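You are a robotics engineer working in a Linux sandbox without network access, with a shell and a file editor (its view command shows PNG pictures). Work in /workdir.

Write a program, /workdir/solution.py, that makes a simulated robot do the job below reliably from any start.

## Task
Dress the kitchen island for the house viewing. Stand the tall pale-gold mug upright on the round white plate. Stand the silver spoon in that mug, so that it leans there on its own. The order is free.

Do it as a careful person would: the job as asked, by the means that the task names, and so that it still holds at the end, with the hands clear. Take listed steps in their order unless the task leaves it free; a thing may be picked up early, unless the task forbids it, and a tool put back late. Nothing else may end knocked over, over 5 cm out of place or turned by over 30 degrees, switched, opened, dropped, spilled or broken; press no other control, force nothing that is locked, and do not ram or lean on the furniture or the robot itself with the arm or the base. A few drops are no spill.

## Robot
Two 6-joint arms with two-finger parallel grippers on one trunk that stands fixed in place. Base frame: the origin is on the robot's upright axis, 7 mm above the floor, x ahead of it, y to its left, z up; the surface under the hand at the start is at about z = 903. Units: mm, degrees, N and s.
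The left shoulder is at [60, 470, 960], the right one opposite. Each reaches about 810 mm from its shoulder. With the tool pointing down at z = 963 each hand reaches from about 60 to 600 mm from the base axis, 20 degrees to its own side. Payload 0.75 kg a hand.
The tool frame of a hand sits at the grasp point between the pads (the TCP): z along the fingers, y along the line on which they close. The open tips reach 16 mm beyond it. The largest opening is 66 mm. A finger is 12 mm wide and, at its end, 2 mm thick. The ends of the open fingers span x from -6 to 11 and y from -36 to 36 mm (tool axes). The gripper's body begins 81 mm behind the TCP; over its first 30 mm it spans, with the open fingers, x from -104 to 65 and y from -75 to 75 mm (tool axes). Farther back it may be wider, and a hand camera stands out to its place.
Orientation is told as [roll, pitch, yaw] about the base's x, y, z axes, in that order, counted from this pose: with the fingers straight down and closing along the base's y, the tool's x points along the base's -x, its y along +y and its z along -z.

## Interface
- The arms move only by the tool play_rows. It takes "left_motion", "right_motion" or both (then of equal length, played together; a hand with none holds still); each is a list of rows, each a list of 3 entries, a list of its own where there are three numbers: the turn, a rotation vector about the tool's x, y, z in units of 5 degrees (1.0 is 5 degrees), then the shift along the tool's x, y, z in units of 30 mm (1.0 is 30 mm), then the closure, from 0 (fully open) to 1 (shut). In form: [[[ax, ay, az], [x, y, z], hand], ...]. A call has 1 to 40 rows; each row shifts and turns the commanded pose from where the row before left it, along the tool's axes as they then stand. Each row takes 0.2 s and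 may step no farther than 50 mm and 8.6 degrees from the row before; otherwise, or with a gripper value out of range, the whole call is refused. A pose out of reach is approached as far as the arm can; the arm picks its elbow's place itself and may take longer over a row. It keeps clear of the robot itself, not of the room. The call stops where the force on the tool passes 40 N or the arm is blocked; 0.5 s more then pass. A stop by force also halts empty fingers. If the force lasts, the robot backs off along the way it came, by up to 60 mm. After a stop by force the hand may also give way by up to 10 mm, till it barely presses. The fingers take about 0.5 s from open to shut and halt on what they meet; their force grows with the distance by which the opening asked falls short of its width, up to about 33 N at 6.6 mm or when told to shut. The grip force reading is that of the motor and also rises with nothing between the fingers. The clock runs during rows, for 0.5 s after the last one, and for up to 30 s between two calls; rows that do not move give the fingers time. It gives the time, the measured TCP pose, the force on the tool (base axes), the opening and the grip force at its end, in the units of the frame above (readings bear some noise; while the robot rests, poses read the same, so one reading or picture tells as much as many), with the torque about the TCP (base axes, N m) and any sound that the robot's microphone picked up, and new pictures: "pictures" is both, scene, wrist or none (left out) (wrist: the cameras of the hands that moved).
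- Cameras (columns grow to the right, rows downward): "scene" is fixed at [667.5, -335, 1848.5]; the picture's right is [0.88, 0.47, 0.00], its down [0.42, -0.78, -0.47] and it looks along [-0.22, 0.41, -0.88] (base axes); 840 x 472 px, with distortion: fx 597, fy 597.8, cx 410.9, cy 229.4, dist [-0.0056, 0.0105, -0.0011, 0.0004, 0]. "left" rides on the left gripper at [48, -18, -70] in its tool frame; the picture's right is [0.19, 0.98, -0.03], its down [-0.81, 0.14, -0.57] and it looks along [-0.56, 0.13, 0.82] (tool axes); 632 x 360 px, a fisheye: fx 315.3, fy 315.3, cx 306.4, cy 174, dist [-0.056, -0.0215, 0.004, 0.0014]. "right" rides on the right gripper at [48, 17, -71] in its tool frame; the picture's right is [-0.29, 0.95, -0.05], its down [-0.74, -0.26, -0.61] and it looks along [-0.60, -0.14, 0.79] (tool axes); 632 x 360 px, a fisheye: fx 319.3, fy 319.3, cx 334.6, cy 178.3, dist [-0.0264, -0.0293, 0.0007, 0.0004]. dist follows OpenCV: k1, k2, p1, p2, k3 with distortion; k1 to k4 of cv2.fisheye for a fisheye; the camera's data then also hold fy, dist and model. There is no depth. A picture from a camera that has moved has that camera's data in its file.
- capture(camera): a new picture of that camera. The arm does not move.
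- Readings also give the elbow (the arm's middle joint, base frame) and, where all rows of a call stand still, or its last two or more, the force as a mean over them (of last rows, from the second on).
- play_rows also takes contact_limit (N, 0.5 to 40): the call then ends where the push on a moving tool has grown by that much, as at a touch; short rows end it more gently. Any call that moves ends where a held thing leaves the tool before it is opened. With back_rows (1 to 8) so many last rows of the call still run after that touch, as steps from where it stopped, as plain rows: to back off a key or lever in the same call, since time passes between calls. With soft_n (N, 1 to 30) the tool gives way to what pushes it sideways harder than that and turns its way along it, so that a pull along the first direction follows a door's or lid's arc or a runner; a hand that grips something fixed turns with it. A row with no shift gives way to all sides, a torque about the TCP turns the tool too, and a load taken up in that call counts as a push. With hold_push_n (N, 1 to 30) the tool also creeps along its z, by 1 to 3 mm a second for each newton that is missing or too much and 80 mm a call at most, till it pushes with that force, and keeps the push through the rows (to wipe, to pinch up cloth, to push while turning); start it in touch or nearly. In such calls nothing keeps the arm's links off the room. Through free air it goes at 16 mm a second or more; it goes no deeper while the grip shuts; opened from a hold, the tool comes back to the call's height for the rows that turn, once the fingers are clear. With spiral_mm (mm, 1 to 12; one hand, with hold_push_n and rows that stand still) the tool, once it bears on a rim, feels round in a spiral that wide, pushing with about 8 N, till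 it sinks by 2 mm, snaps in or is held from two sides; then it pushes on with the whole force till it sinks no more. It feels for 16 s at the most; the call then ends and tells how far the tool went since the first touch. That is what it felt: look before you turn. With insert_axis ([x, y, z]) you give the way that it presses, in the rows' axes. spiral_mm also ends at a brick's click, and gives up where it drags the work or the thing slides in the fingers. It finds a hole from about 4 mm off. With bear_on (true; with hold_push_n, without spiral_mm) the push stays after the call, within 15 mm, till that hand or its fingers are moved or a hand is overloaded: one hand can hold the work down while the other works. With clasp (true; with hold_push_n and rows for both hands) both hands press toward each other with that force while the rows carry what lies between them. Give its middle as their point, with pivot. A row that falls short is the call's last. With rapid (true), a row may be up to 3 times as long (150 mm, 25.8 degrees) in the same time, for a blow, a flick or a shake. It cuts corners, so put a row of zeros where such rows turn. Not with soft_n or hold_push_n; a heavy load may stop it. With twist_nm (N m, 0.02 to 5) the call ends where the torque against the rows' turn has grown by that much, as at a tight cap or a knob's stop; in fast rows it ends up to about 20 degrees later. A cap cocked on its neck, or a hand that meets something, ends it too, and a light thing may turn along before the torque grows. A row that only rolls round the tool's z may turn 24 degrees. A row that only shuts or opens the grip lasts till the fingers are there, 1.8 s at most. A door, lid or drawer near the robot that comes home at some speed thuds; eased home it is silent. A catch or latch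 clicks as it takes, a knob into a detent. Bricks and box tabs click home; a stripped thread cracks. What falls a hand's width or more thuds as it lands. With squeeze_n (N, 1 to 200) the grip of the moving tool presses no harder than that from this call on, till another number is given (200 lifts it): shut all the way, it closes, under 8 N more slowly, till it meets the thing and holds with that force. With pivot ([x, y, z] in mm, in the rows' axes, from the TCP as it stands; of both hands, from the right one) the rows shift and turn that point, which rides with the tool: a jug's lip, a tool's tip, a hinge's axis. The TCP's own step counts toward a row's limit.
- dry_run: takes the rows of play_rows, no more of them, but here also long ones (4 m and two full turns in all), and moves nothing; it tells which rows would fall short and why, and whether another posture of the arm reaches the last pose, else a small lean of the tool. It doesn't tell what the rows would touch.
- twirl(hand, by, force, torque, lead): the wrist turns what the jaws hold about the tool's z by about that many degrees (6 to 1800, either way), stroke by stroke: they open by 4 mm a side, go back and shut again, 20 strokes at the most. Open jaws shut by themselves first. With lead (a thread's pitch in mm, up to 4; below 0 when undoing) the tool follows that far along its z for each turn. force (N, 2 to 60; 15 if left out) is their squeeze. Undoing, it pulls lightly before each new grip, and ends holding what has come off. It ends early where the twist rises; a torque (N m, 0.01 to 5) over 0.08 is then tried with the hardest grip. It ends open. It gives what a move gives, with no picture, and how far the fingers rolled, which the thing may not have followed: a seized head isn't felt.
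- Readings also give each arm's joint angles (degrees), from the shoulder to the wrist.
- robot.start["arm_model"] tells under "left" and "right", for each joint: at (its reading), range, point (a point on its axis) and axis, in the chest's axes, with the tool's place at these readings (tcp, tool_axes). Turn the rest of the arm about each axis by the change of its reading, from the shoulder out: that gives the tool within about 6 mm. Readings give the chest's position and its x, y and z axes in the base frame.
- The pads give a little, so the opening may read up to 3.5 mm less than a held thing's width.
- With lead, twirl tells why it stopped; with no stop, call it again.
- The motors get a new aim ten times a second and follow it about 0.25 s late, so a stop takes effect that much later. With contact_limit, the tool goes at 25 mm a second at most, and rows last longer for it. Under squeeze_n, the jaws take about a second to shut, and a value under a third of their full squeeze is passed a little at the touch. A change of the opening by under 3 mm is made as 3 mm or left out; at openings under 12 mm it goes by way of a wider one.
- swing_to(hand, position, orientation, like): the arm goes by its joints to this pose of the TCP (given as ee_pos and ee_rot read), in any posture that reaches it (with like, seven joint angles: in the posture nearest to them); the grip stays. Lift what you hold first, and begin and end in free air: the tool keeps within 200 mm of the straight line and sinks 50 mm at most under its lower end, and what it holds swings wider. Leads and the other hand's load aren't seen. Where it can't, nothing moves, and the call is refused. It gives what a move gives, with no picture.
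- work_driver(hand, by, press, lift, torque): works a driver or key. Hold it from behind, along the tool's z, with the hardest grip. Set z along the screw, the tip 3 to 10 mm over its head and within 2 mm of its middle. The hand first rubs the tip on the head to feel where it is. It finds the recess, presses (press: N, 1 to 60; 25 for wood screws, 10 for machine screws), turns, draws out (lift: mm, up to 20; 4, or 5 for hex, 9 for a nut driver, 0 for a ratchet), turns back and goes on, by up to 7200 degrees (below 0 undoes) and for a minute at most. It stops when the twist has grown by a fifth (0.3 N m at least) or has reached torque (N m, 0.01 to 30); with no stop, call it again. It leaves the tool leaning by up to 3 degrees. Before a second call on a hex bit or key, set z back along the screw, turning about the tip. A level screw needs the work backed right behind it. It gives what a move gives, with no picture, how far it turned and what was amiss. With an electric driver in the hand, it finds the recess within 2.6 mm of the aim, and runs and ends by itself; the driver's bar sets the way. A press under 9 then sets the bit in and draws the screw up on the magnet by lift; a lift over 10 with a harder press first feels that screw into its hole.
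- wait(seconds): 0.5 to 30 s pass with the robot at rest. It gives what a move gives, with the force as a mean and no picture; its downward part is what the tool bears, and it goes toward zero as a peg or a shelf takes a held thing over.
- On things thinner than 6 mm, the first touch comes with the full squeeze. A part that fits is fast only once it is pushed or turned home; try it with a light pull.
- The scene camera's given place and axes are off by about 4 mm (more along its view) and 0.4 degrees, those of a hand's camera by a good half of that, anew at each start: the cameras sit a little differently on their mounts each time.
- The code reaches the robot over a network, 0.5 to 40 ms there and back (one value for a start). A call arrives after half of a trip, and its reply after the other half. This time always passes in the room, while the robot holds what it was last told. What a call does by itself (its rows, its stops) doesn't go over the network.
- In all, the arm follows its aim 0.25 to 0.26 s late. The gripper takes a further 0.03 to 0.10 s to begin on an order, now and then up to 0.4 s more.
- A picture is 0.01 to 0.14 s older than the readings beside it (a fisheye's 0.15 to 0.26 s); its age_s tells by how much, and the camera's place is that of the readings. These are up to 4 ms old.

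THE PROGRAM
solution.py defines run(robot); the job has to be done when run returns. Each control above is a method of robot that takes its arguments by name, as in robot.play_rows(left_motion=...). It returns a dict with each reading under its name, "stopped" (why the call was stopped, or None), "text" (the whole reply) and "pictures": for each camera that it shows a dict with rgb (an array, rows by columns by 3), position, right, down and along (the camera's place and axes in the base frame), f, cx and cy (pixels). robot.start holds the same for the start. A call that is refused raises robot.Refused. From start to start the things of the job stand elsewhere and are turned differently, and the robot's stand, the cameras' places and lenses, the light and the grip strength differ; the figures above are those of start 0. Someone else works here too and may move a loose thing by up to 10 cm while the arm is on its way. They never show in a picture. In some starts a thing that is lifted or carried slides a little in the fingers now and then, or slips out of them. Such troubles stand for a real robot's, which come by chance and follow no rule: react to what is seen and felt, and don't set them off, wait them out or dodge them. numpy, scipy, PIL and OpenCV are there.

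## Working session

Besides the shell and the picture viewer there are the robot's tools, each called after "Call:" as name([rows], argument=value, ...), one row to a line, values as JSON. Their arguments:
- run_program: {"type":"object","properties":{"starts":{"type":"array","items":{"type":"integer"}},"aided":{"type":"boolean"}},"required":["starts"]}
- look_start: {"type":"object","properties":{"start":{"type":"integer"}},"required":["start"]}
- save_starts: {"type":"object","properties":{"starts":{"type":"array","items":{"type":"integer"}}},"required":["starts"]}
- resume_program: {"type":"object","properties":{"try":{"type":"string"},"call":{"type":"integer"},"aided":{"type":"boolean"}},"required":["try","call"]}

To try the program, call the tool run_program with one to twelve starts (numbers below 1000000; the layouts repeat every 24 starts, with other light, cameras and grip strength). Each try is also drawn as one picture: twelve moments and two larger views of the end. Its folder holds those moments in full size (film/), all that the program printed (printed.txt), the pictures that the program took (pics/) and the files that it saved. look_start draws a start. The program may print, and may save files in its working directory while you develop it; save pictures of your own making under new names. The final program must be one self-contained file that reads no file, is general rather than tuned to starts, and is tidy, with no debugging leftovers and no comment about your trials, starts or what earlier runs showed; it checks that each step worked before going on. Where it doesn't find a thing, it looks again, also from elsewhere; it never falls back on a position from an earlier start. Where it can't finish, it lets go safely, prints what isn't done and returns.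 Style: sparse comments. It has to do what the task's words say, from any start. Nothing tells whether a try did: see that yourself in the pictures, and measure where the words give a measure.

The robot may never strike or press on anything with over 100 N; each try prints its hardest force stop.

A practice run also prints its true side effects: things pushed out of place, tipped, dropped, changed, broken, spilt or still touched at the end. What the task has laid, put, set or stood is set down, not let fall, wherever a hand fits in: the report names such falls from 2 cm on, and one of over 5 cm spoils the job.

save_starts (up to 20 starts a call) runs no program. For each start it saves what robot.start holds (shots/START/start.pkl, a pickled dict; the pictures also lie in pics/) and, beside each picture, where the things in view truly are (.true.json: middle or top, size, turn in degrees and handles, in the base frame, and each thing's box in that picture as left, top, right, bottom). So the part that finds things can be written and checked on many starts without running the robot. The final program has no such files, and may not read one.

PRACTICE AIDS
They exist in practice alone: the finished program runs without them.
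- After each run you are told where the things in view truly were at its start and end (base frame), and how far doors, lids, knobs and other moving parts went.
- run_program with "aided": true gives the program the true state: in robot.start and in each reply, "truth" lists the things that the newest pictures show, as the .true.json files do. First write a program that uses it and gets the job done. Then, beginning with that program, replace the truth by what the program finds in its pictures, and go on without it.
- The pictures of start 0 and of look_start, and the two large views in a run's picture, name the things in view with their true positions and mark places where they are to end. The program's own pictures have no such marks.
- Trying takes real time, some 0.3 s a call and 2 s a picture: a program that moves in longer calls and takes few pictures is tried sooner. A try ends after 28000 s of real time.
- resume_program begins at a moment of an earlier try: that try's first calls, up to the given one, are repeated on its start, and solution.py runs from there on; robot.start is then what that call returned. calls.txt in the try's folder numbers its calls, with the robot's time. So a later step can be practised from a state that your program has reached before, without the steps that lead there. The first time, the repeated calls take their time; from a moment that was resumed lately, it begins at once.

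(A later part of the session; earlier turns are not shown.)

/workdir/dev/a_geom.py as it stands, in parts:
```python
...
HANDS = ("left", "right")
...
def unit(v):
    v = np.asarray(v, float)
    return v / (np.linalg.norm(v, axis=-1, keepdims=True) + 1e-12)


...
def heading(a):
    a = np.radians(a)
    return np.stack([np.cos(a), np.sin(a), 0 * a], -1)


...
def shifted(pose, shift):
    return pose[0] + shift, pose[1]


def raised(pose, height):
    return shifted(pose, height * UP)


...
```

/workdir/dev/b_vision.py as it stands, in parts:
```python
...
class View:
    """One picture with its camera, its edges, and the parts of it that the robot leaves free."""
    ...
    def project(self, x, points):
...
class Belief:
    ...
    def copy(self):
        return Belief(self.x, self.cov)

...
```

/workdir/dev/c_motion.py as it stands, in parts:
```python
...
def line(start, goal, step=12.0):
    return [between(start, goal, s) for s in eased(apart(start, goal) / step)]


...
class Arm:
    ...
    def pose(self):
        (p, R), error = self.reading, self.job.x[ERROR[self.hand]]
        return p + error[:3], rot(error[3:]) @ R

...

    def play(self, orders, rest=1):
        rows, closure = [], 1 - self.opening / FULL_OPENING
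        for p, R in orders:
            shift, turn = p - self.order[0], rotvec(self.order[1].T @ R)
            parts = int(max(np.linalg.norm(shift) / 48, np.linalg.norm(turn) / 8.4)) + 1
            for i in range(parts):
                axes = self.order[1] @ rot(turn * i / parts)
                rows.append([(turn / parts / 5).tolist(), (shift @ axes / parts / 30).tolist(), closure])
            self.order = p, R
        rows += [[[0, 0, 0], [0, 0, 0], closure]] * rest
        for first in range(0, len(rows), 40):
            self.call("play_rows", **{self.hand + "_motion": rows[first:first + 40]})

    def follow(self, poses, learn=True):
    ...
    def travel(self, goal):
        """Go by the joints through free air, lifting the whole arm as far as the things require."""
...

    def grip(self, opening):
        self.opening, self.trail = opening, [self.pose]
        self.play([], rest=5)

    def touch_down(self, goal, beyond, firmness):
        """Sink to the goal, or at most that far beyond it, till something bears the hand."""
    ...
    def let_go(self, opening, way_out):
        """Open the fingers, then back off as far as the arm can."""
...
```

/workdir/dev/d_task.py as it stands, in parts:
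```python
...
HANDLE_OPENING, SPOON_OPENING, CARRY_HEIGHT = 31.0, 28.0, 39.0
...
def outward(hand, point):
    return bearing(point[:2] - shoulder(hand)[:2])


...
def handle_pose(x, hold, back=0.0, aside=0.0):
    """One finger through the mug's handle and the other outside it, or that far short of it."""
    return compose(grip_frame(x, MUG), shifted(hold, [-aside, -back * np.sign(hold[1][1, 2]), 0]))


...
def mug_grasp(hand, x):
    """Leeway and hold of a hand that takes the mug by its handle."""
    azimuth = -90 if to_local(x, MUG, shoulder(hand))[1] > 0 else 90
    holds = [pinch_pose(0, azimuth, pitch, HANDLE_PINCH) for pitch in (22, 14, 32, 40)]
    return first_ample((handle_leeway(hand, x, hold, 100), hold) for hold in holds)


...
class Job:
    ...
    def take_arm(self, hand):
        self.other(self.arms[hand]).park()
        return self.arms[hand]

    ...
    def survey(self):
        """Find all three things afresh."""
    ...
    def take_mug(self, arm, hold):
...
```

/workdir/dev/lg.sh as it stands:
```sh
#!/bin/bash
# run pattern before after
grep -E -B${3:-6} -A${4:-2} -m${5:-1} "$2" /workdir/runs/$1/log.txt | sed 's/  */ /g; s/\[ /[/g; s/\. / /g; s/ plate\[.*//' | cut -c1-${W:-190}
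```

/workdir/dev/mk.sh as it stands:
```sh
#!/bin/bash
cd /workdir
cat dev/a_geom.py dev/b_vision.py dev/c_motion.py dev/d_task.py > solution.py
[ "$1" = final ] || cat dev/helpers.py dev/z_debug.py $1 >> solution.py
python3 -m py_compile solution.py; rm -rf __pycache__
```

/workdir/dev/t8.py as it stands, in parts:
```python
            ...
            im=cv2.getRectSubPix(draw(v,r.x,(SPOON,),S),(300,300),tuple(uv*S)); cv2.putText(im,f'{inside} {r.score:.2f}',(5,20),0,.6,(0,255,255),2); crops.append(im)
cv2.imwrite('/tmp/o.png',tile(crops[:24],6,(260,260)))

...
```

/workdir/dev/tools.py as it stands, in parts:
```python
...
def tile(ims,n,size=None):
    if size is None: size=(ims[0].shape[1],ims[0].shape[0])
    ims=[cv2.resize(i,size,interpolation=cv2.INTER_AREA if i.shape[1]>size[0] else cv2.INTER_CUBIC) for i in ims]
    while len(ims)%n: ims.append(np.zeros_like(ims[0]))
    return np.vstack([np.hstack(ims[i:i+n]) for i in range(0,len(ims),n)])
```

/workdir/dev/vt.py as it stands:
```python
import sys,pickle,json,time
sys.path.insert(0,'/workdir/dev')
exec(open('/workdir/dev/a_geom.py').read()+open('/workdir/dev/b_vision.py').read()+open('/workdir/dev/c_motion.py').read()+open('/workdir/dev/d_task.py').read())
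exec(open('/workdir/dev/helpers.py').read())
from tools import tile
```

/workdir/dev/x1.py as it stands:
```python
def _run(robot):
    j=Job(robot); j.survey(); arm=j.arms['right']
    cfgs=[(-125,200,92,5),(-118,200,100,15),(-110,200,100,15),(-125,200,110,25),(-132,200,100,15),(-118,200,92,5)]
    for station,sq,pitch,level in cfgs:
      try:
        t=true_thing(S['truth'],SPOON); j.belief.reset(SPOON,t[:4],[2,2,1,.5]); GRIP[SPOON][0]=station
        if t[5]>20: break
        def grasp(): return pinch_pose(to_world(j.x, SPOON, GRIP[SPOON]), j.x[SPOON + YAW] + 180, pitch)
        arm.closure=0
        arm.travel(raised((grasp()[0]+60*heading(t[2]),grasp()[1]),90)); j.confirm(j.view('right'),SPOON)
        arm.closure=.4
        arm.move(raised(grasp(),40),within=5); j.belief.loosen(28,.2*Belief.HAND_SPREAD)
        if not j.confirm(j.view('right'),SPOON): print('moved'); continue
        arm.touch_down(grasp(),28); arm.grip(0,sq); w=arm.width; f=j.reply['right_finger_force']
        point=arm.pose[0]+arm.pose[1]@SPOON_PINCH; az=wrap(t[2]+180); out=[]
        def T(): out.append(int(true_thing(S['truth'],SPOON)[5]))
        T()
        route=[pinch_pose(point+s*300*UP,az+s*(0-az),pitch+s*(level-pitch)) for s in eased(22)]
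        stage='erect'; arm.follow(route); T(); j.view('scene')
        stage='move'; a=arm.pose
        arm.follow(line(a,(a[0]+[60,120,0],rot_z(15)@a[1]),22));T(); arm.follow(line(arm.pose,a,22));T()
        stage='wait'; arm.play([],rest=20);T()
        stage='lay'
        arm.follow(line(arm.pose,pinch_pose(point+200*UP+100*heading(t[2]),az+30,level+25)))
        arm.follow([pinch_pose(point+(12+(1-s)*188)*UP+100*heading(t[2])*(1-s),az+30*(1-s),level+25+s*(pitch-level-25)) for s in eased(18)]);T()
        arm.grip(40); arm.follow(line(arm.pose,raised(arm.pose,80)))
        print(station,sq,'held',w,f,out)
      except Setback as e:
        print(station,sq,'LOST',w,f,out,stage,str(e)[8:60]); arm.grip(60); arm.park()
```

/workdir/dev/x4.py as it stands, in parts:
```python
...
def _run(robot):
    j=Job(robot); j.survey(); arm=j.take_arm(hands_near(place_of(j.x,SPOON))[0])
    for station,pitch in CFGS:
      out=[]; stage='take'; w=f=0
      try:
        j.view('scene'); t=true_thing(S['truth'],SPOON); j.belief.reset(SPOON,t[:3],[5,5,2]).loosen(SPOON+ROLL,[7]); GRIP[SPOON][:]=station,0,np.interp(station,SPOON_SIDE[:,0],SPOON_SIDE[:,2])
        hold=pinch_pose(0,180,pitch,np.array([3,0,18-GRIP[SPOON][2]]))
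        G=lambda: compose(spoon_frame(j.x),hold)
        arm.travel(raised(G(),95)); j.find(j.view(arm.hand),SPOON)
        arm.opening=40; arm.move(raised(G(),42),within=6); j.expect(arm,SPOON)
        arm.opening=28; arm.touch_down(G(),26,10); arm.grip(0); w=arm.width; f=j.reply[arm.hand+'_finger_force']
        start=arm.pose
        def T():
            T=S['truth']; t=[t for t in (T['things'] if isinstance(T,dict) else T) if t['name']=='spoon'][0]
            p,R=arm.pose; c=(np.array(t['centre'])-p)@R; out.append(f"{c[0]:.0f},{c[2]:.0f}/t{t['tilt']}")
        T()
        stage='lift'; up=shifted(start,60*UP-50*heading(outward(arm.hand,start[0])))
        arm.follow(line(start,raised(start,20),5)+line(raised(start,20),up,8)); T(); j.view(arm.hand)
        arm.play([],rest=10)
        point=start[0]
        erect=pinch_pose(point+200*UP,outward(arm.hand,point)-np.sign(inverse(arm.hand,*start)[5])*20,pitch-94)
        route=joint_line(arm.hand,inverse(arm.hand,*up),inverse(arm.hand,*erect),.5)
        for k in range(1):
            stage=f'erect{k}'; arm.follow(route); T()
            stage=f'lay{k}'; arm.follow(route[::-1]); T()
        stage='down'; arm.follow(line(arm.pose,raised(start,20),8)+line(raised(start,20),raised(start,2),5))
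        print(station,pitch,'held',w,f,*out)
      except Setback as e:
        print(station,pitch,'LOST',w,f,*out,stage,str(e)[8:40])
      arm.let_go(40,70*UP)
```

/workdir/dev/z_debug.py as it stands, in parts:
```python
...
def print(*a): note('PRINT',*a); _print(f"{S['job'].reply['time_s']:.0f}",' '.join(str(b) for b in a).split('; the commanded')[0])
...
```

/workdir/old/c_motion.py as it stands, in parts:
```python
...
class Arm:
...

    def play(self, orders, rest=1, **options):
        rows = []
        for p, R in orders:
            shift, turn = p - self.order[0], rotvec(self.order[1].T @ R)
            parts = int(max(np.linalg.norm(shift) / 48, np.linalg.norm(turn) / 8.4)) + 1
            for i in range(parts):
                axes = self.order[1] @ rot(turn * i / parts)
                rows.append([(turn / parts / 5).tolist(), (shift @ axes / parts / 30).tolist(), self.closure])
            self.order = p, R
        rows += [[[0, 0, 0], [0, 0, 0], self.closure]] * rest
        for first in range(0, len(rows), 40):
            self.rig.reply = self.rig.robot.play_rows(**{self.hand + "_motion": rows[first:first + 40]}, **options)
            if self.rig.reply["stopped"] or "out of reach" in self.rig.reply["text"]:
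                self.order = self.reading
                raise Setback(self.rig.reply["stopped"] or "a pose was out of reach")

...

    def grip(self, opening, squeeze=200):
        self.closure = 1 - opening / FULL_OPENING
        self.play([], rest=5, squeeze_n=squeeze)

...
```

Call:
run_program(starts=[13,2,21], aided=true)

```text
start 13: the program ran to its end; ended at 243 s after 103 calls; force stops 4, the hardest at 40 N; side effects: dessert spoon is still touched; picture: runs/030_start13/film.png
truly, at the start (base frame, mm): latte mug middle [482.0, 663.0, 990.0], turned 95.0 degrees; side plate top [690.0, 448.0, 919.0], turned -34.0 degrees; spoon middle [518.0, 277.0, 921.0], turned 95.0 degrees; gold mug top [483.0, 645.0, 920.0], turned 95.0 degrees
truly, at the end (base frame, mm): latte mug middle [482.0, 663.0, 990.0], turned 95.0 degrees; side plate top [690.0, 448.0, 919.0], turned -34.0 degrees; spoon middle [511.0, 289.0, 922.0], turned 98.0 degrees; side plate middle [690.0, 448.0, 923.0], turned -34.0 degrees; far island unit drawer middle [559.0, -81.0, 790.0], slid to 0.0 (shut 0.0, open 475.0)
truly, parts that move: middle island unit drawer slides from 0 (shut) to 475 (open) mm: 0 at the start, 0 to 0 on the way, 0 at the end; far island unit drawer slides from 0 (shut) to 475 (open) mm: 0 at the start, 0 to 0 on the way, 0 at the end
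65 -110 96 held 10.5 20.0 49,8/t1 46,24/t17 44,24/t94 43,30/t26
117 -110 88 held 10.8 19.7 49,7/t4 49,22/t15 54,22/t96 48,11/t7
170 -110 96 held 10.5 19.9 49,9/t1 48,21/t12 48,24/t93 49,12/t5
179 -110 104 LOST 0 0 take in row 16 (left hand): the force
231 -110 80 held 10.5 19.9 47,-2/t15 46,27/t35 48,21/t103 47,4/t16
240 -110 96 LOST 0 0 take in row 17 (left hand): the force
t 243.0 calls 103 views 20

start 2: the program ran to its end; ended at 287 s after 119 calls; force stops 0; side effects: none; picture: runs/030_start2/film.png
truly, at the start (base frame, mm): latte mug middle [550.0, -1.0, 980.0], turned 90.0 degrees; side plate top [709.0, -213.0, 914.0], turned 72.0 degrees; spoon middle [552.0, -387.0, 916.0], turned 90.0 degrees; gold mug top [550.0, -17.0, 914.0], turned 90.0 degrees; side plate middle [709.0, -213.0, 918.0], turned 72.0 degrees
truly, at the end (base frame, mm): latte mug middle [550.0, -1.0, 980.0], turned 90.0 degrees; side plate top [709.0, -213.0, 914.0], turned 72.0 degrees; spoon middle [426.0, -635.0, 917.0], turned 130.0 degrees; gold mug top [550.0, -17.0, 914.0], turned 90.0 degrees
42 -110 96 LOST 9.9 33.2 49,22/t1 lift in row 12 (right hand): the held
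94 -110 88 held 9.9 32.7 50,16/t1 49,16/t0 66,4/t94 49,16/t1
136 -110 96 LOST 9.3 33.0 48,22/t0 48,21/t1 64,16/t96 lay0 in row 30 (right hand): the held
171 -110 104 LOST 9.3 32.5 46,30/t5 46,30/t5 erect0 in row 22 (right hand): the held
228 -110 80 held 8.3 32.7 50,-3/t178 50,-1/t176 59,4/t85 50,-1/t173
281 -110 96 held 8.0 32.8 51,11/t177 51,12/t176 61,14/t91 52,8/t177
t 286.7 calls 119 views 25

start 21: the program ran to its end; ended at 278 s after 129 calls; force stops 0; side effects: none; picture: runs/030_start21/film.png
truly, at the start (base frame, mm): latte mug middle [480.0, 66.0, 978.0], turned 92.0 degrees; side plate top [662.0, -141.0, 910.0], turned -171.0 degrees; spoon middle [494.0, -320.0, 913.0], turned 92.0 degrees; side plate middle [662.0, -141.0, 914.0], turned -171.0 degrees
truly, at the end (base frame, mm): latte mug middle [480.0, 66.0, 978.0], turned 92.0 degrees; side plate top [662.0, -141.0, 910.0], turned -171.0 degrees; spoon middle [450.0, -357.0, 913.0], turned 90.0 degrees; side plate middle [662.0, -141.0, 914.0], turned -171.0 degrees
81 -110 96 held 9.6 31.1 45,11/t0 45,15/t4 38,31/t104 42,16/t5
106 -110 88 LOST 9.8 31.0 46,10/t3 lift in row 7 (right hand): the held 
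157 -110 96 held 9.9 30.7 48,19/t1 48,20/t0 53,33/t102 40,23/t4
185 -110 104 LOST 9.8 31.4 46,20/t0 lift in row 15 (right hand): the held
218 -110 80 LOST 9.5 31.4 43,1/t13 46,13/t20 erect0 in row 3 (right hand): the held 
272 -110 96 held 7.7 31.2 48,5/t178 47,12/t169 49,21/t91 53,-3/t165
t 277.6 calls 129 views 24
```

```bash
cd /workdir && python3 - <<'EOF'
s=open('dev/c_motion.py').read()
s=s.replace('def play(self, orders, rest=1):','def play(self, orders, rest=1, **options):').replace('rows[first:first + 40]})','rows[first:first + 40]}, **options)')
s=s.replace('''    def grip(self, opening):
        self.opening, self.trail = opening, [self.pose]
        self.play([], rest=5)''','''    def grip(self, opening, squeeze=200):
        self.opening, self.trail = opening, [self.pose]
        self.play([], rest=7, squeeze_n=squeeze)''')
open('dev/c_motion.py','w').write(s)
s=open('dev/x4.py').read()
s=s.replace('for station,pitch in','for station,pitch,sq in').replace('arm.grip(0)','arm.grip(0,sq)').replace("print(station,pitch,","print(station,pitch,sq,")
s='CFGS=[(-110,96,14),(-110,104,14),(-110,96,8),(-110,104,8),(-110,96,14),(-110,104,20)]\n'+s.split('\n',1)[1]
open('dev/x4.py','w').write(s)
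EOF
dev/mk.sh dev/x4.py
```

```text
(no output)
```

Call:
run_program(starts=[2,21], aided=true)

```text
start 2: the program ran to its end; ended at 285 s after 111 calls; force stops 0; side effects: none; picture: runs/031_start2/film.png
truly, at the start (base frame, mm): latte mug middle [550.0, -1.0, 980.0], turned 90.0 degrees; side plate top [709.0, -213.0, 914.0], turned 72.0 degrees; spoon middle [552.0, -387.0, 916.0], turned 90.0 degrees; gold mug top [550.0, -17.0, 914.0], turned 90.0 degrees; side plate middle [709.0, -213.0, 918.0], turned 72.0 degrees
truly, at the end (base frame, mm): latte mug middle [550.0, -1.0, 980.0], turned 90.0 degrees; side plate top [709.0, -213.0, 914.0], turned 72.0 degrees; spoon middle [556.0, -396.0, 916.0], turned 109.0 degrees; gold mug top [550.0, -17.0, 914.0], turned 90.0 degrees; side plate middle [709.0, -213.0, 918.0], turned 72.0 degrees
44 -110 96 14 LOST 10.2 13.4 47,24/t1 lift in row 16 (right hand): the held
72 -110 104 14 LOST 9.6 15.1 46,26/t17 lift in row 7 (right hand): the held 
129 -110 96 8 held 23.4 5.7 49,16/t14 44,81/t14 211,6/t14 50,82/t14
182 -110 104 8 held 23.4 5.3 47,29/t17 26,90/t17 218,27/t17 36,85/t17
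233 -110 96 14 held 10.2 14.7 49,20/t1 49,22/t2 66,12/t91 46,23/t5
279 -110 104 20 held 9.9 18.0 44,31/t0 44,35/t5 65,21/t90 45,29/t6
t 285.5 calls 111 views 24

start 21: the program ran to its end; ended at 303 s after 129 calls; force stops 0; side effects: none; picture: runs/031_start21/film.png
truly, at the start (base frame, mm): latte mug middle [480.0, 66.0, 978.0], turned 92.0 degrees; side plate top [662.0, -141.0, 910.0], turned -171.0 degrees; spoon middle [494.0, -320.0, 913.0], turned 92.0 degrees; side plate middle [662.0, -141.0, 914.0], turned -171.0 degrees
truly, at the end (base frame, mm): latte mug middle [480.0, 66.0, 978.0], turned 92.0 degrees; side plate top [662.0, -141.0, 910.0], turned -171.0 degrees; spoon middle [446.0, -538.0, 913.0], turned 114.0 degrees
80 -110 96 14 held 10.1 13.9 45,18/t1 43,34/t17 51,32/t104 41,38/t23
124 -110 104 14 LOST 9.6 17.7 45,22/t1 46,23/t0 48,32/t95 lay0 in row 17 (right hand): the held
156 -110 96 8 LOST 9.8 13.2 46,13/t1 lift in row 18 (right hand): the held
212 -110 104 8 held 10.5 5.6 47,20/t13 36,45/t31 50,37/t98 36,44/t30
267 -110 96 14 held 9.9 14.5 47,9/t11 48,12/t12 39,22/t93 45,21/t18
297 -110 104 20 LOST 9.8 18.8 46,19/t13 lift in row 21 (right hand): the held
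t 302.5 calls 129 views 24
```

```bash
cd /workdir && python3 - <<'EOF'
s=open('dev/x4.py').read()
s='CFGS=[(-80,96,200),(-110,96,200)]\n'+s.split('\n',1)[1]
a=s.index("        arm.play([],rest=10)"); b=s.index("        stage='down'")
s=s[:a]+'''        stage='still'
        for k in range(10): arm.play([],rest=8); T(); out.append(arm.width)
        stage='moving'; out.append('|')
        for k in range(10): arm.follow(line(arm.pose,shifted(up,np.array([0,40.*(k%2),20])),8)); T(); out.append(arm.width)
'''+s[b:]
open('dev/x5.py','w').write(s)
EOF
dev/mk.sh dev/x5.py
```

```text
(no output)
```

Call:
run_program(starts=[2,21], aided=true)

```text
start 2: the program ran to its end; ended at 112 s after 52 calls; force stops 0; side effects: none; picture: runs/032_start2/film.png
truly, at the start (base frame, mm): latte mug middle [550.0, -1.0, 980.0], turned 90.0 degrees; side plate top [709.0, -213.0, 914.0], turned 72.0 degrees; spoon middle [552.0, -387.0, 916.0], turned 90.0 degrees; gold mug top [550.0, -17.0, 914.0], turned 90.0 degrees; side plate middle [709.0, -213.0, 918.0], turned 72.0 degrees
truly, at the end (base frame, mm): latte mug middle [550.0, -1.0, 980.0], turned 90.0 degrees; side plate top [709.0, -213.0, 914.0], turned 72.0 degrees; spoon middle [546.0, -290.0, 916.0], turned 90.0 degrees; gold mug top [550.0, -17.0, 914.0], turned 90.0 degrees; side plate middle [709.0, -213.0, 918.0], turned 72.0 degrees
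29 -80 96 200 LOST 0 0 take n is not where it was
106 -110 96 200 held 9.3 33.2 47,21/t2 47,21/t1 47,21/t1 9.3 47,21/t1 9.3 47,21/t1 9.3 47,21/t1 9.3 47,21/t1 9.3 47,21/t1 9.3 47,21/t1 9.3 47,21/t1 9.3 47,21/t1 9.3 47,21/t1 9.3 | 48,21/t2 9.3 47,22/t2 9.3 47,24/t4 9.3 47,24/t4 9.3 47,24/t4 9.3 47,24/t4 9.3 47,24/t4 9.3 47,24/t3 9.3 47,26/t6 9.3 47,27/t6 9.3
t 111.6 calls 52 views 9

start 21: the program ran to its end; ended at 186 s after 84 calls; force stops 0; side effects: none; picture: runs/032_start21/film.png
truly, at the start (base frame, mm): latte mug middle [480.0, 66.0, 978.0], turned 92.0 degrees; side plate top [662.0, -141.0, 910.0], turned -171.0 degrees; spoon middle [494.0, -320.0, 913.0], turned 92.0 degrees; side plate middle [662.0, -141.0, 914.0], turned -171.0 degrees
truly, at the end (base frame, mm): latte mug middle [480.0, 66.0, 978.0], turned 92.0 degrees; side plate top [662.0, -141.0, 910.0], turned -171.0 degrees; spoon middle [493.0, -320.0, 913.0], turned 90.0 degrees; side plate middle [662.0, -141.0, 914.0], turned -171.0 degrees
104 -80 96 200 held 7.3 31.0 17,10/t2 17,11/t1 17,11/t1 7.2 17,11/t1 7.2 17,11/t1 7.2 17,11/t1 7.2 17,11/t1 7.2 17,11/t1 7.2 17,11/t1 7.2 17,11/t1 7.2 17,11/t1 7.2 17,11/t1 7.2 | 17,12/t1 7.2 16,11/t2 7.2 18,11/t2 7.2 17,11/t1 7.2 18,11/t1 7.2 17,11/t1 7.2 18,12/t2 7.2 17,11/t1 7.2 18,11/t1 7.2 16,11/t1 7.2
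180 -110 96 200 held 9.6 30.5 46,23/t3 46,28/t6 46,28/t7 9.6 46,28/t7 9.6 46,28/t7 9.6 46,29/t7 9.6 46,29/t7 9.6 46,29/t7 9.6 46,29/t7 9.6 46,29/t7 9.6 46,29/t7 9.6 46,29/t7 9.6 | 46,29/t7 9.6 45,28/t7 9.6 46,29/t8 9.6 45,28/t7 9.6 46,29/t8 9.6 44,29/t8 9.6 45,29/t8 9.6 45,29/t8 9.6 46,28/t7 9.6 45,29/t8 9.6
t 186.2 calls 84 views 10
```

```bash
cd /workdir && cat > /tmp/a.py <<'EOF'
import sys; sys.path.insert(0,'/workdir/dev')
from vt import *
ims=[]
for r in ('029_start8','030_start2','030_start21','030_start13','032_start21'):
    V=pickle.load(open(f'runs/{r}/views.pkl','rb')); n=0
    for i,w in enumerate(V):
        if w['name']!='scene' and 3<w['arms'][w['name']][2]<13 and n<3:
            n+=1; v=View(w['name'],w['pic'],{},None); p,R,o=w['arms'][w['name']]
            uv=v.project(None,p+R@[3,0,12])
            im=cv2.resize(cv2.getRectSubPix(w['pic']['rgb'][:,:,::-1].copy(),(110,110),tuple(uv)),None,fx=3.4,fy=3.4,interpolation=cv2.INTER_CUBIC)
            cv2.putText(im,f'{r} {i} {o}',(5,20),0,.6,(0,0,255),2); ims.append(im)
cv2.imwrite('/tmp/o.png',tile(ims,5))
EOF
python3 /tmp/a.py
```

```text
(no output)
```

View /tmp/o.png

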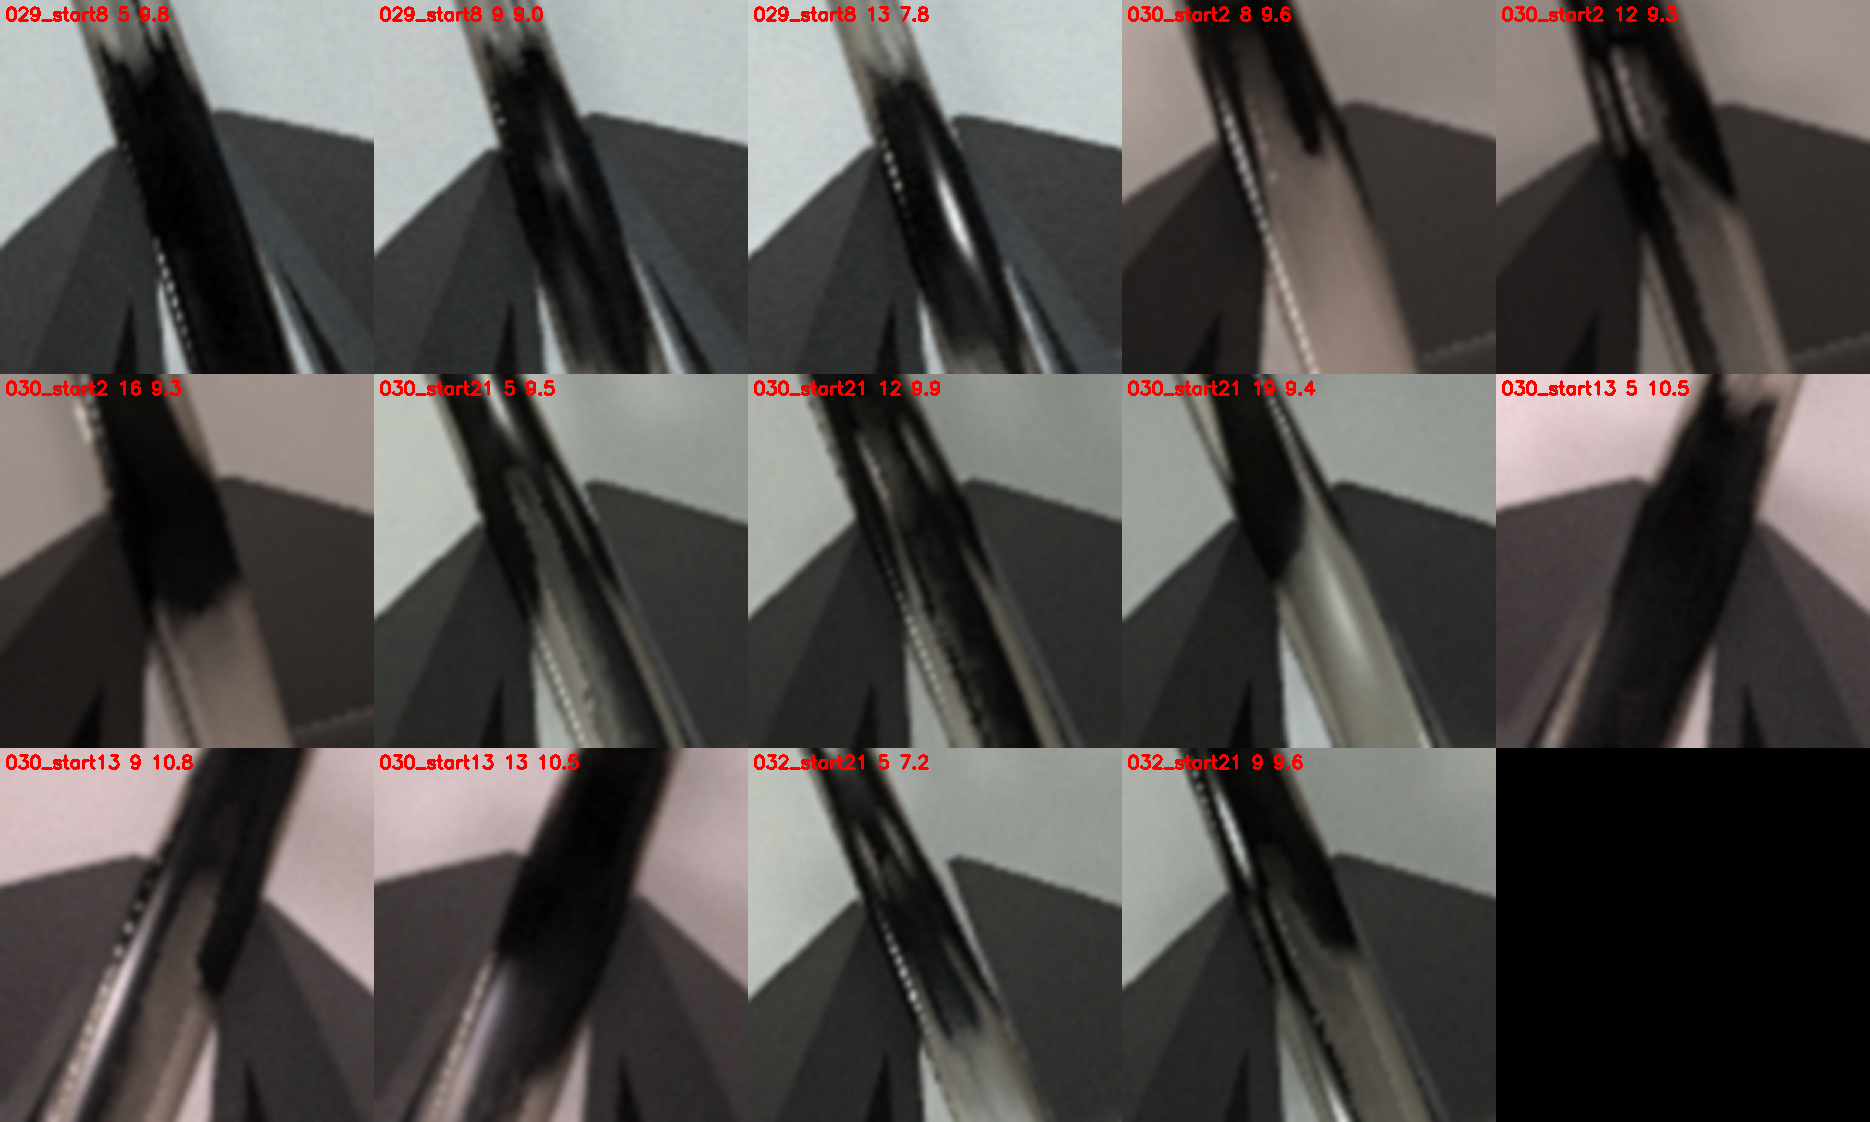

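```bash
cd /workdir && sed -i 's/^CFGS=.*/CFGS=[(s,106,200) for s in (-90,-98,-90,-98,-90,-98,-90,-98)]/' dev/x4.py && dev/mk.sh dev/x4.py
```

```text
(no output)
```

Call:
run_program(starts=[2,21], aided=true)

```text
start 2: the program ran to its end; ended at 380 s after 161 calls; force stops 0; side effects: none; picture: runs/033_start2/film.png
truly, at the start (base frame, mm): latte mug middle [550.0, -1.0, 980.0], turned 90.0 degrees; side plate top [709.0, -213.0, 914.0], turned 72.0 degrees; spoon middle [552.0, -387.0, 916.0], turned 90.0 degrees; gold mug top [550.0, -17.0, 914.0], turned 90.0 degrees; side plate middle [709.0, -213.0, 918.0], turned 72.0 degrees
truly, at the end (base frame, mm): latte mug middle [550.0, -1.0, 980.0], turned 90.0 degrees; side plate top [709.0, -213.0, 914.0], turned 72.0 degrees; spoon middle [497.0, -485.0, 916.0], turned 87.0 degrees; gold mug top [550.0, -17.0, 914.0], turned 90.0 degrees; side plate middle [709.0, -213.0, 918.0], turned 72.0 degrees
52 -90 106 200 LOST 8.3 33.0 26,22/t2 26,23/t3 erect0 in row 14 (right hand): the held
101 -98 106 200 held 8.6 32.8 35,23/t11 35,22/t12 44,17/t94 35,23/t11
150 -90 106 200 held 8.3 33.1 29,20/t14 29,20/t14 38,18/t96 29,21/t9
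200 -98 106 200 held 9.0 32.7 36,20/t11 35,22/t12 36,16/t94 31,19/t12
250 -90 106 200 held 8.6 33.1 30,20/t10 31,19/t10 40,20/t94 28,21/t12
299 -98 106 200 held 9.0 32.8 35,23/t10 35,22/t11 46,19/t93 31,22/t11
348 -90 106 200 held 8.0 33.0 26,17/t12 27,16/t12 31,14/t94 25,16/t11
374 -98 106 200 LOST 9.0 32.4 36,22/t10 lift in row 13 (right hand): the held
t 379.9 calls 161 views 33

start 21: the program ran to its end; ended at 384 s after 165 calls; force stops 0; side effects: none; picture: runs/033_start21/film.png
truly, at the start (base frame, mm): latte mug middle [480.0, 66.0, 978.0], turned 92.0 degrees; side plate top [662.0, -141.0, 910.0], turned -171.0 degrees; spoon middle [494.0, -320.0, 913.0], turned 92.0 degrees; side plate middle [662.0, -141.0, 914.0], turned -171.0 degrees
truly, at the end (base frame, mm): latte mug middle [480.0, 66.0, 978.0], turned 92.0 degrees; side plate top [662.0, -141.0, 910.0], turned -171.0 degrees; spoon middle [380.0, -369.0, 913.0], turned 122.0 degrees; side plate middle [662.0, -141.0, 914.0], turned -171.0 degrees
36 -90 106 200 LOST 0 0 take n is not where it was
88 -98 106 200 held 8.6 30.8 32,16/t9 32,17/t10 26,31/t102 20,21/t11
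140 -90 106 200 held 8.2 31.3 27,18/t0 26,18/t0 31,33/t103 27,18/t1
190 -98 106 200 held 8.5 30.7 32,19/t0 33,20/t0 34,31/t98 32,20/t1
224 -90 106 200 LOST 8.1 31.2 25,17/t0 25,18/t0 erect0 in row 11 (right hand): the held
276 -98 106 200 held 8.6 30.9 34,17/t7 34,18/t7 33,27/t94 35,17/t8
327 -90 106 200 held 8.1 31.1 28,16/t5 28,17/t5 31,29/t96 27,15/t78
378 -98 106 200 held 1.6 31.0 35,10/t78 36,12/t79 35,19/t99 37,8/t75
t 384.0 calls 165 views 33
```

```bash
cd /workdir && cat > dev/x6.py <<'EOF'
def _run(robot):
    j=Job(robot); j.survey(); hand=max(HANDS,key=lambda h: mug_grasp(h,j.x)[0]); arm=j.take_arm(hand)
    for rep in range(3):
      out=[]
      try:
        hold=mug_grasp(hand,j.x)[1]
        arm.travel(handle_pose(j.x,hold,100,25)); j.take_mug(arm,hold)
        def T():
            T=S['truth']; t=[t for t in (T['things'] if isinstance(T,dict) else T) if t['name']=='latte mug'][0]
            p,R=arm.reading; c=(np.array(t['centre'])-p)@R; out.append(f"{c[0]:.0f},{c[2]:.0f}/t{t['tilt']}")
        T(); s=arm.pose; a=raised(s,45); b=shifted(raised(s,110),-60*heading(outward(hand,s[0])))
        arm.follow(line(s,a,6)); T()
        for k in range(8):
            arm.follow(line(a,b,8)+line(b,a,8)); T()
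        arm.touch_down(s,14,6.5)
      except Setback as e: out.append(str(e)[:50])
      print(*out); arm.let_go(HANDLE_OPENING, -110 * unit(arm.pose[1][:, 2] * [1, 1, 0])); j.survey()
EOF
dev/mk.sh dev/x6.py
```

```text
(no output)
```

Call:
run_program(starts=[2,21], aided=true)

```text
start 2: the program ran to its end; ended at 153 s after 55 calls; force stops 1, the hardest at 40 N; side effects: gold mug tipped; gold mug was dropped, not set down; latte mug was let fall 17 cm into its place; picture: runs/034_start2/film.png
truly, at the start (base frame, mm): latte mug middle [550.0, -1.0, 980.0], turned 90.0 degrees; side plate top [709.0, -213.0, 914.0], turned 72.0 degrees; spoon middle [552.0, -387.0, 916.0], turned 90.0 degrees; gold mug top [550.0, -17.0, 914.0], turned 90.0 degrees; side plate middle [709.0, -213.0, 918.0], turned 72.0 degrees
truly, at the end (base frame, mm): latte mug middle [663.0, 297.0, 935.0], turned 56.0 degrees; side plate top [709.0, -213.0, 914.0], turned 72.0 degrees; spoon middle [552.0, -387.0, 916.0], turned 90.0 degrees; gold mug top [599.0, 319.0, 936.0], turned 56.0 degrees; side plate middle [709.0, -213.0, 918.0], turned 72.0 degrees
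40 the mug is not where it was
93 17,16/t0 19,20/t7 stopped in row 5 (left hand): the force on the too
CRASH Setback('the mug is not where it was') [('_run', 'print(*out); arm.let_go(HANDLE_OPENING, -110 * unit(arm.pose[1][:, 2] '), ('survey', 'leaning = self.look_into_mug(near)'), ('look_into_mug', 'raise Setback("the mug is not where it was")')]
t 153.0 calls 55 views 18

start 21: the program ran to its end; ended at 204 s after 63 calls; force stops 0; side effects: gold mug tipped; picture: runs/034_start21/film.png
truly, at the start (base frame, mm): latte mug middle [480.0, 66.0, 978.0], turned 92.0 degrees; side plate top [662.0, -141.0, 910.0], turned -171.0 degrees; spoon middle [494.0, -320.0, 913.0], turned 92.0 degrees; side plate middle [662.0, -141.0, 914.0], turned -171.0 degrees
truly, at the end (base frame, mm): latte mug middle [592.0, 212.0, 932.0], turned 133.0 degrees; side plate top [662.0, -141.0, 910.0], turned -171.0 degrees; spoon middle [494.0, -320.0, 913.0], turned 92.0 degrees; gold mug top [555.0, 154.0, 933.0], turned 133.0 degrees
114 24,24/t0 26,23/t2 26,23/t1 25,24/t1 25,23/t0 27,28/t7 28,27/t8 28,28/t8 27,27/t8 28,28/t8
146 the mug is not where it was
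CRASH Impasse('no upright mug is to be seen') [('run', 'try: _run(Spy(robot))'), ('_run', 'print(*out); arm.let_go(HANDLE_OPENING, -110 * unit(arm.pose[1][:, 2] '), ('survey', 'raise Impasse(f"no upright {NAMES[thing]} is to be seen")')]
t 203.6 calls 63 views 17
```

```bash
cd /workdir && W=220 dev/lg.sh 034_start2 STOPPED 4 5 1; echo; W=200 dev/lg.sh 034_start21 "touch" 3 14 1
```

```text
[83.8 #30] fit mug 0.63 OK [547 -67.2 91.4 94.5 0 0 0 ] tab 907.4 err [-6.6 4.3 -0.6 0.4] hand [-5.1 -0.6 2.8 3.6 -3 -1.1]
[86.0 #31] follow left 7 [538.1 2.9 1002.9] miss [0.1 -0.8 -0.4] [-0 -0.1 -0.1] F [-16.8 24 -2.4] w 31.0 q [-57 47 49 64 58 -86] mug[553 -54 980] y92 t0 z908 spoon[552 -387 916] y90 t0 z908
[88.2 #32] grip left 0 9.6 33.3 mug[553 -54 981] y92 t0 z908 spoon[552 -387 916] y90 t0 z908
[91.3 #33] follow left 12 [538.9 1.1 1048.2] miss [-0.2 -0.7 -8 ] [1.1 0.9 -0.5] F [-6.2 9.3 -11.8] w 9.6 q [-57 47 41 59 62 -75] mug[555 -53 1014] y95 t7 z935 spoon[552 -387 916] y90 t0 z908
[91.3 #34] STOPPED stopped in row 5 (left hand): the force on the tool passed its limit at 40 N (the readings are from after the stop); the commanded pose is now the measured one
[92.7 #34] PRINT 17,16/t0 19,20/t7 stopped in row 5 (left hand): the force on the too
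[94.8 #35] grip left 31.0 31.7 1.3 mug[551 -17 992] y97 t43 z896 spoon[552 -387 916] y90 t0 z908
[99.7 #36] follow left 21 [426.8 2 1043.1] miss [3.9 1 8.6] [-2 0.1 0.4] F [11.6 -26.3 -2.5] w 31.7 q [-67 32 65 64 67 -92] mug[445 -23 1002] y95 t42 z905 spoon[552 -387 916] y90 t0 z908
[99.7 #36] == survey
[99.7 #37] TEXT heard: thud

[110.8 #32] follow left 3 [468.9 115.9 1010.8] miss [1.4 0.1 2.3] [-0.4 -0.4 0.3] F [-1.4 -1 4.4] w 8.7 q [-58 19 98 85 54 -113] mug[484 68 983] y90 t7 z900 spoon[494 -320 913] y92 t0 z904
[112.2 #33] follow left 3 [468.9 115.9 1006.8] miss [2.7 0.7 5 ] [-0.7 -0.7 0.3] F [-0.9 -0.2 6.1] w 8.7 q [-58 19 98 86 54 -114] mug[485 69 982] y90 t7 z900 spoon[494 -320 913] y92 t0 z904
[113.5 #34] follow left 3 [468.9 115.9 1002.8] miss [2.9 0.7 6.9] [-1 -0.9 0.5] F [2.4 -1.2 7.5] w 8.7 q [-58 19 98 86 54 -115] mug[486 68 982] y90 t6 z901 spoon[494 -320 913] y92 t0 z904
[113.5 #34] touch None 4.9
[113.5 #34] PRINT 24,24/t0 26,23/t2 26,23/t1 25,24/t1 25,23/t0 27,28/t7 28,27/t8 28,28/t8 27,27/t8 28,28/t8
[115.7 #35] grip left 31.0 30.6 0.0 mug[483 74 978] y90 t1 z903 spoon[494 -320 913] y92 t0 z904
[120.6 #36] follow left 21 [361.1 111.8 1006.9] miss [0.5 -2.4 7.7] [-1.8 -0.9 0.2] F [7 -16.7 -4.4] w 30.7 q [-73 13 108 82 66 -122] mug[481 77 978] y90 t0 z904 spoon[494 -320 913] y92 t0 z904
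[120.6 #36] == survey
[130.6 #38] follow left 43 [270 690 1150.] miss [4.5 2.5 14.3] [1.2 -3.1 -1.7] F [1.3 -1.5 -9.7] w 65.7 q [50 -14 86 -6 96 25]
[130.6 #39] view 6 scene survey mug[481 77 978] y90 t0 z904 spoon[494 -320 913] y92 t0 z904 
[130.6 #39] fit plate 0.98 OK [660.8 -143.3 0 102.9 0 0 0 ] tab 906.9 err [-1.2 -2.3 0 0.9] hand 
[130.6 #39] fit mug 0.88 OK [480.1 55.4 91 96.2 0 0 0 ] tab 908.3 err [-0.9 -3.6 1 0.1] hand 
[137.8 #40] follow left 31 [382.1 159.3 1146.5] miss [-4.5 -4 -3.9] [1 -0.4 -0.9] F [-12.1 13.8 -14.2] w 65.7 q [-45 5 68 0 85 0]
[137.8 #41] view 7 left look_into_mug mug[481 77 978] y90 t0 z904 spoon[494 -320 913] y92 t0 z904 
[137.8 #41] fit mug 0.8 OK [480.2 56.1 90.9 96.2 0 0 0 ] tab 907.6 err [-0.8 -2.9 0.9 0.1] hand [-5.7 -3.7 2.2 -1.4 0.4 -1.7]
[137.8 #41] fit plate 0.94 OK [661.2 -144.2 0 102.8 0 0 0 ] tab 907.7 err [-0.8 -3.2 0 0.8] hand [-3.1 -3 2.2 -1.2 0.6 -2.5]
[137.8 #41] leaning 0.08
[137.8 #41] fit spoon 0.68 OK [491.4 -263.1 92.8 93.4 0 -0.1 -0.3] tab 909.1 err [-0.4 -3.9 0.8 -0.1] hand 
```

```bash
cd /workdir && W=200 dev/lg.sh 034_start21 "PRINT the mug" 5 8 1; W=200 dev/lg.sh 034_start2 "PRINT the mug" 8 3 1; grep -h -B8 "not where it was" runs/021_start3/log.txt | sed 's/  */ /g' | cut -c1-170 | head -24
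```

```text
[137.8 #41] fit spoon 0.68 OK [491.4 -263.1 92.8 93.4 0 -0.1 -0.3] tab 909.1 err [-0.4 -3.9 0.8 -0.1] hand 
[137.8 #41] state lies True in False off 269.7
[146.1 #42] follow left 28 [372.8 101.4 1005.8] miss [0.4 5.3 -3 ] [0 -0 1.4] F [0 0.7 5.3] w 65.7 q [-70 14 106 79 64 -115]
[146.1 #43] view 8 left expect mug[599 200 945] y134 t83 z891 spoon[494 -320 913] y92 t0 z904
[146.1 #43] fit mug 0.14 NO [480 54.1 90 95.6 0 0 0 ] tab 910.7 err [-131.5 -132.9 -44 -0.5] hand [-2.8 0.2 -11.8 0.5 2.8 -0.1]
[146.1 #43] PRINT the mug is not where it was
[148.3 #44] grip left 66.0 65.7 0.0 mug[592 212 932] y133 t85 z864 spoon[494 -320 913] y92 t0 z904
[153.3 #45] follow left 21 [263.2 104 1002.7] miss [1.3 -0.6 1 ] [-0.1 -0 -0.2] F [2.9 -15.6 -4.2] w 65.7 q [-87 11 111 72 76 -120]
[153.3 #45] == survey
[164.0 #47] follow left 47 [270 690 1150.] miss [3.9 2.2 8 ] [1.1 -2 -0.9] F [2.4 0 -9.6] w 65.7 q [49 -14 87 -5 95 24]
[164.0 #48] view 9 scene survey mug[592 212 932] y133 t85 z864 spoon[494 -320 913] y92 t0 z904 
[164.0 #48] fit plate 0.98 OK [660.2 -144.4 0 102.6 0 0 0 ] tab 909.1 err [-1.8 -3.4 0 0.6] hand 
[164.0 #48] fit mug 0.04 NO [480 55.5 90 95.8 0 0 0 ] tab 909.1 err [-124.3 -143.3 -43 -0.3] hand 
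[164.0 #48] fit mug 0.22 NO [608.3 143.6 71.3 95.8 0 0 0 ] tab 908.7 err [4 -55.2 -61.7 -0.3] hand 
[17.5 #7] state lies True in False off 249.0
[26.6 #8] follow right 31 [270 -690 1150.] miss [2.7 -1.5 -1.8] [0.2 -1.3 0.2] F [8.8 -8.4 6.7] w 65.9 q [-49 -14 89 5 95 -23]
[37.9 #10] follow left 50 [437.1 31.5 1004.7] miss [-4.5 -4.3 -2.3] [0.4 -0.7 -0.5] F [-2.4 8.3 2.7] w 65.9 q [-67 29 82 77 61 -104]
[37.9 #11] view 2 left expect mug[550 -1 980] y90 t0 z908 spoon[552 -387 916] y90 t0 z908
[37.9 #11] fit mug 0.8 OK [544 -14.2 89.8 94.5 0 0 0 ] tab 907.6 err [-6 4.3 -0.2 0.4] hand [-3.5 -2.3 5.6 3.3 -2.6 -1.2]
[39.7 #12] follow left 4 [452 41.4 1003.1] miss [-1.8 1.8 -4 ] [1 0 -0.3] F [8.5 -19.1 -3.2] w 65.9 q [-63 28 84 74 57 -104]
[39.7 #13] view 3 left expect mug[551 -56 982] y92 t2 z907 spoon[552 -387 916] y90 t0 z908
[39.7 #13] fit mug 0.06 NO [543.5 -14.7 89.9 94.5 0 0 0 ] tab 908.6 err [-8.1 58.7 -2.1 0.3] hand [-3.1 -1.3 3.3 3.5 -3.1 -1.5]
[39.7 #13] PRINT the mug is not where it was
[41.8 #14] grip left 66.0 65.9 0.0 mug[553 -54 980] y92 t0 z908 spoon[552 -387 916] y90 t0 z908
[46.7 #15] follow left 21 [340.2 43.5 999.1] miss [3 -0.3 -2.8] [0.1 0.3 0 ] F [5.1 -14.3 -4.3] w 65.9 q [-76 22 95 72 66 -113]
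[46.7 #15] == survey
[ 18.0 #7] state lies True in False off 178.6
[ 18.0 #7] == move_mug left [547.1 -62.7 88. 99.6 6.5]
[ 25.4 #8] follow left 24 [ 328.5 154.3 1015.9] miss [ 3.3 6. -5.3] [1. 0.8 1.5] F [ 0.2 -1.5 5.4] w 66.0 q [ -75 3 122 80 67 -117]
[ 32.1 #9] follow right 30 [ 401.2 -184.7 1187.3] miss [-2.8 0.6 8.2] [ 0.6 -1.3 -0.3] F [-14.8 -12.8 -16.1] w 66.0 q [40 7 55 0 94 0]
[ 32.1 #10] view 2 left expect mug[469 123 987] y89 t0 z910 spoon[ 464 -265 919] y89 t0 z910 plate[543 -58 920] y179 t0 z910
[ 32.1 #10] fit mug 0.12 NO [475.4 100.5 88.1 99.2 0. 0. 0. ] tab 918.2 err [ 6.7 -3.5 -0.9 -0.8] hand [ 5.1 -5.5 0.1 -3.4 4.3 -0.2]
[ 33.8 #11] grip left 66.0 66.0 0.1 mug[469 123 987] y89 t0 z910 spoon[ 464 -265 919] y89 t0 z910
[ 38.7 #12] follow left 21 [ 221.8 160.5 1010.4] miss [ 0.8 -3.3 -3.2] [ 0.2 0.1 -0.3] F [ 2.6 8.9 -1.9] w 66.0 q [ -95 3 124 70 82 -121]
[ 38.7 #12] PRINT Setback: the mug is not where it was
--
[ 63.5 #18] state lies True in False off 179.1
[ 63.5 #18] == move_mug left [545.8 -63. 88. 99.7 6.5]
[ 71.1 #19] follow left 24 [ 326.8 154.4 1013.7] miss [ 2.5 6.3 -5.2] [0.7 0.9 1.1] F [-0.2 -1.6 5.9] w 66.0 q [ -75 3 123 81 67 -117]
[ 77.6 #20] follow right 29 [ 400. -185.2 1185.1] miss [-3.4 3.8 2.4] [-0.2 -0.7 -0.5] F [-14.9 -13.2 -17.7] w 66.0 q [41 8 56 -1 94 1]
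[ 77.6 #21] view 5 left expect mug[469 123 987] y89 t0 z910 spoon[ 464 -265 919] y89 t0 z910 plate[543 -58 920] y179 t0 z910
[ 77.6 #21] fit mug 0.1 NO [473.3 100.4 88.1 99.4 0. 0. 0. ] tab 915.1 err [ 4.7 -3.6 -0.9 -0.6] hand [ 1.9 -5.2 -2. -3.2 4.3 -0.1]
[ 79.3 #22] grip left 66.0 66.0 0.0 mug[469 123 987] y89 t0 z910 spoon[ 464 -265 919] y89 t0 z910
[ 84.2 #23] follow left 21 [ 219.3 161.6 1008.5] miss [ 1.8 -1. -7.5] [ 1.4 -0.1 -0.4] F [ 2.5 6.9 -3.6] w 66.0 q [ -94 3 125 70 82 -122]
[ 84.2 #23] PRINT Setback: the mug is not where it was
--
[ 148.9 #36] follow right 29 [ 399.1 -184.8 1184. ] miss [-2.7 1.9 -0.5] [-0.4 -0.2 -0.2] F [-14. -13.8 -16.4] w 66.0 q [40 7 58 0 94 0]
[ 148.9 #37] view 9 left expect mug[469 123 987] y89 t0 z910 spoon[ 464 -265 919] y89 t0 z910 plate[543 -58 920] y179 t0 z910
[ 148.9 #37] fit mug 0.79 OK [471.4 99.4 87.5 99.8 0. 0. 0. ] tab 912.7 err [ 2.8 -4.6 -1.5 -0.2] hand [ 6.6 12.7 -9.9 -0.7 4.2 4.2]
[ 151.0 #38] follow left 6 [ 381.9 162.5 1013.2] miss [ 0.4 2.2 -0.6] [0.1 0.4 0.1] F [-7.2 10.8 0.4] w 66.0 q [ -66 3 121 90 55 -118]
```

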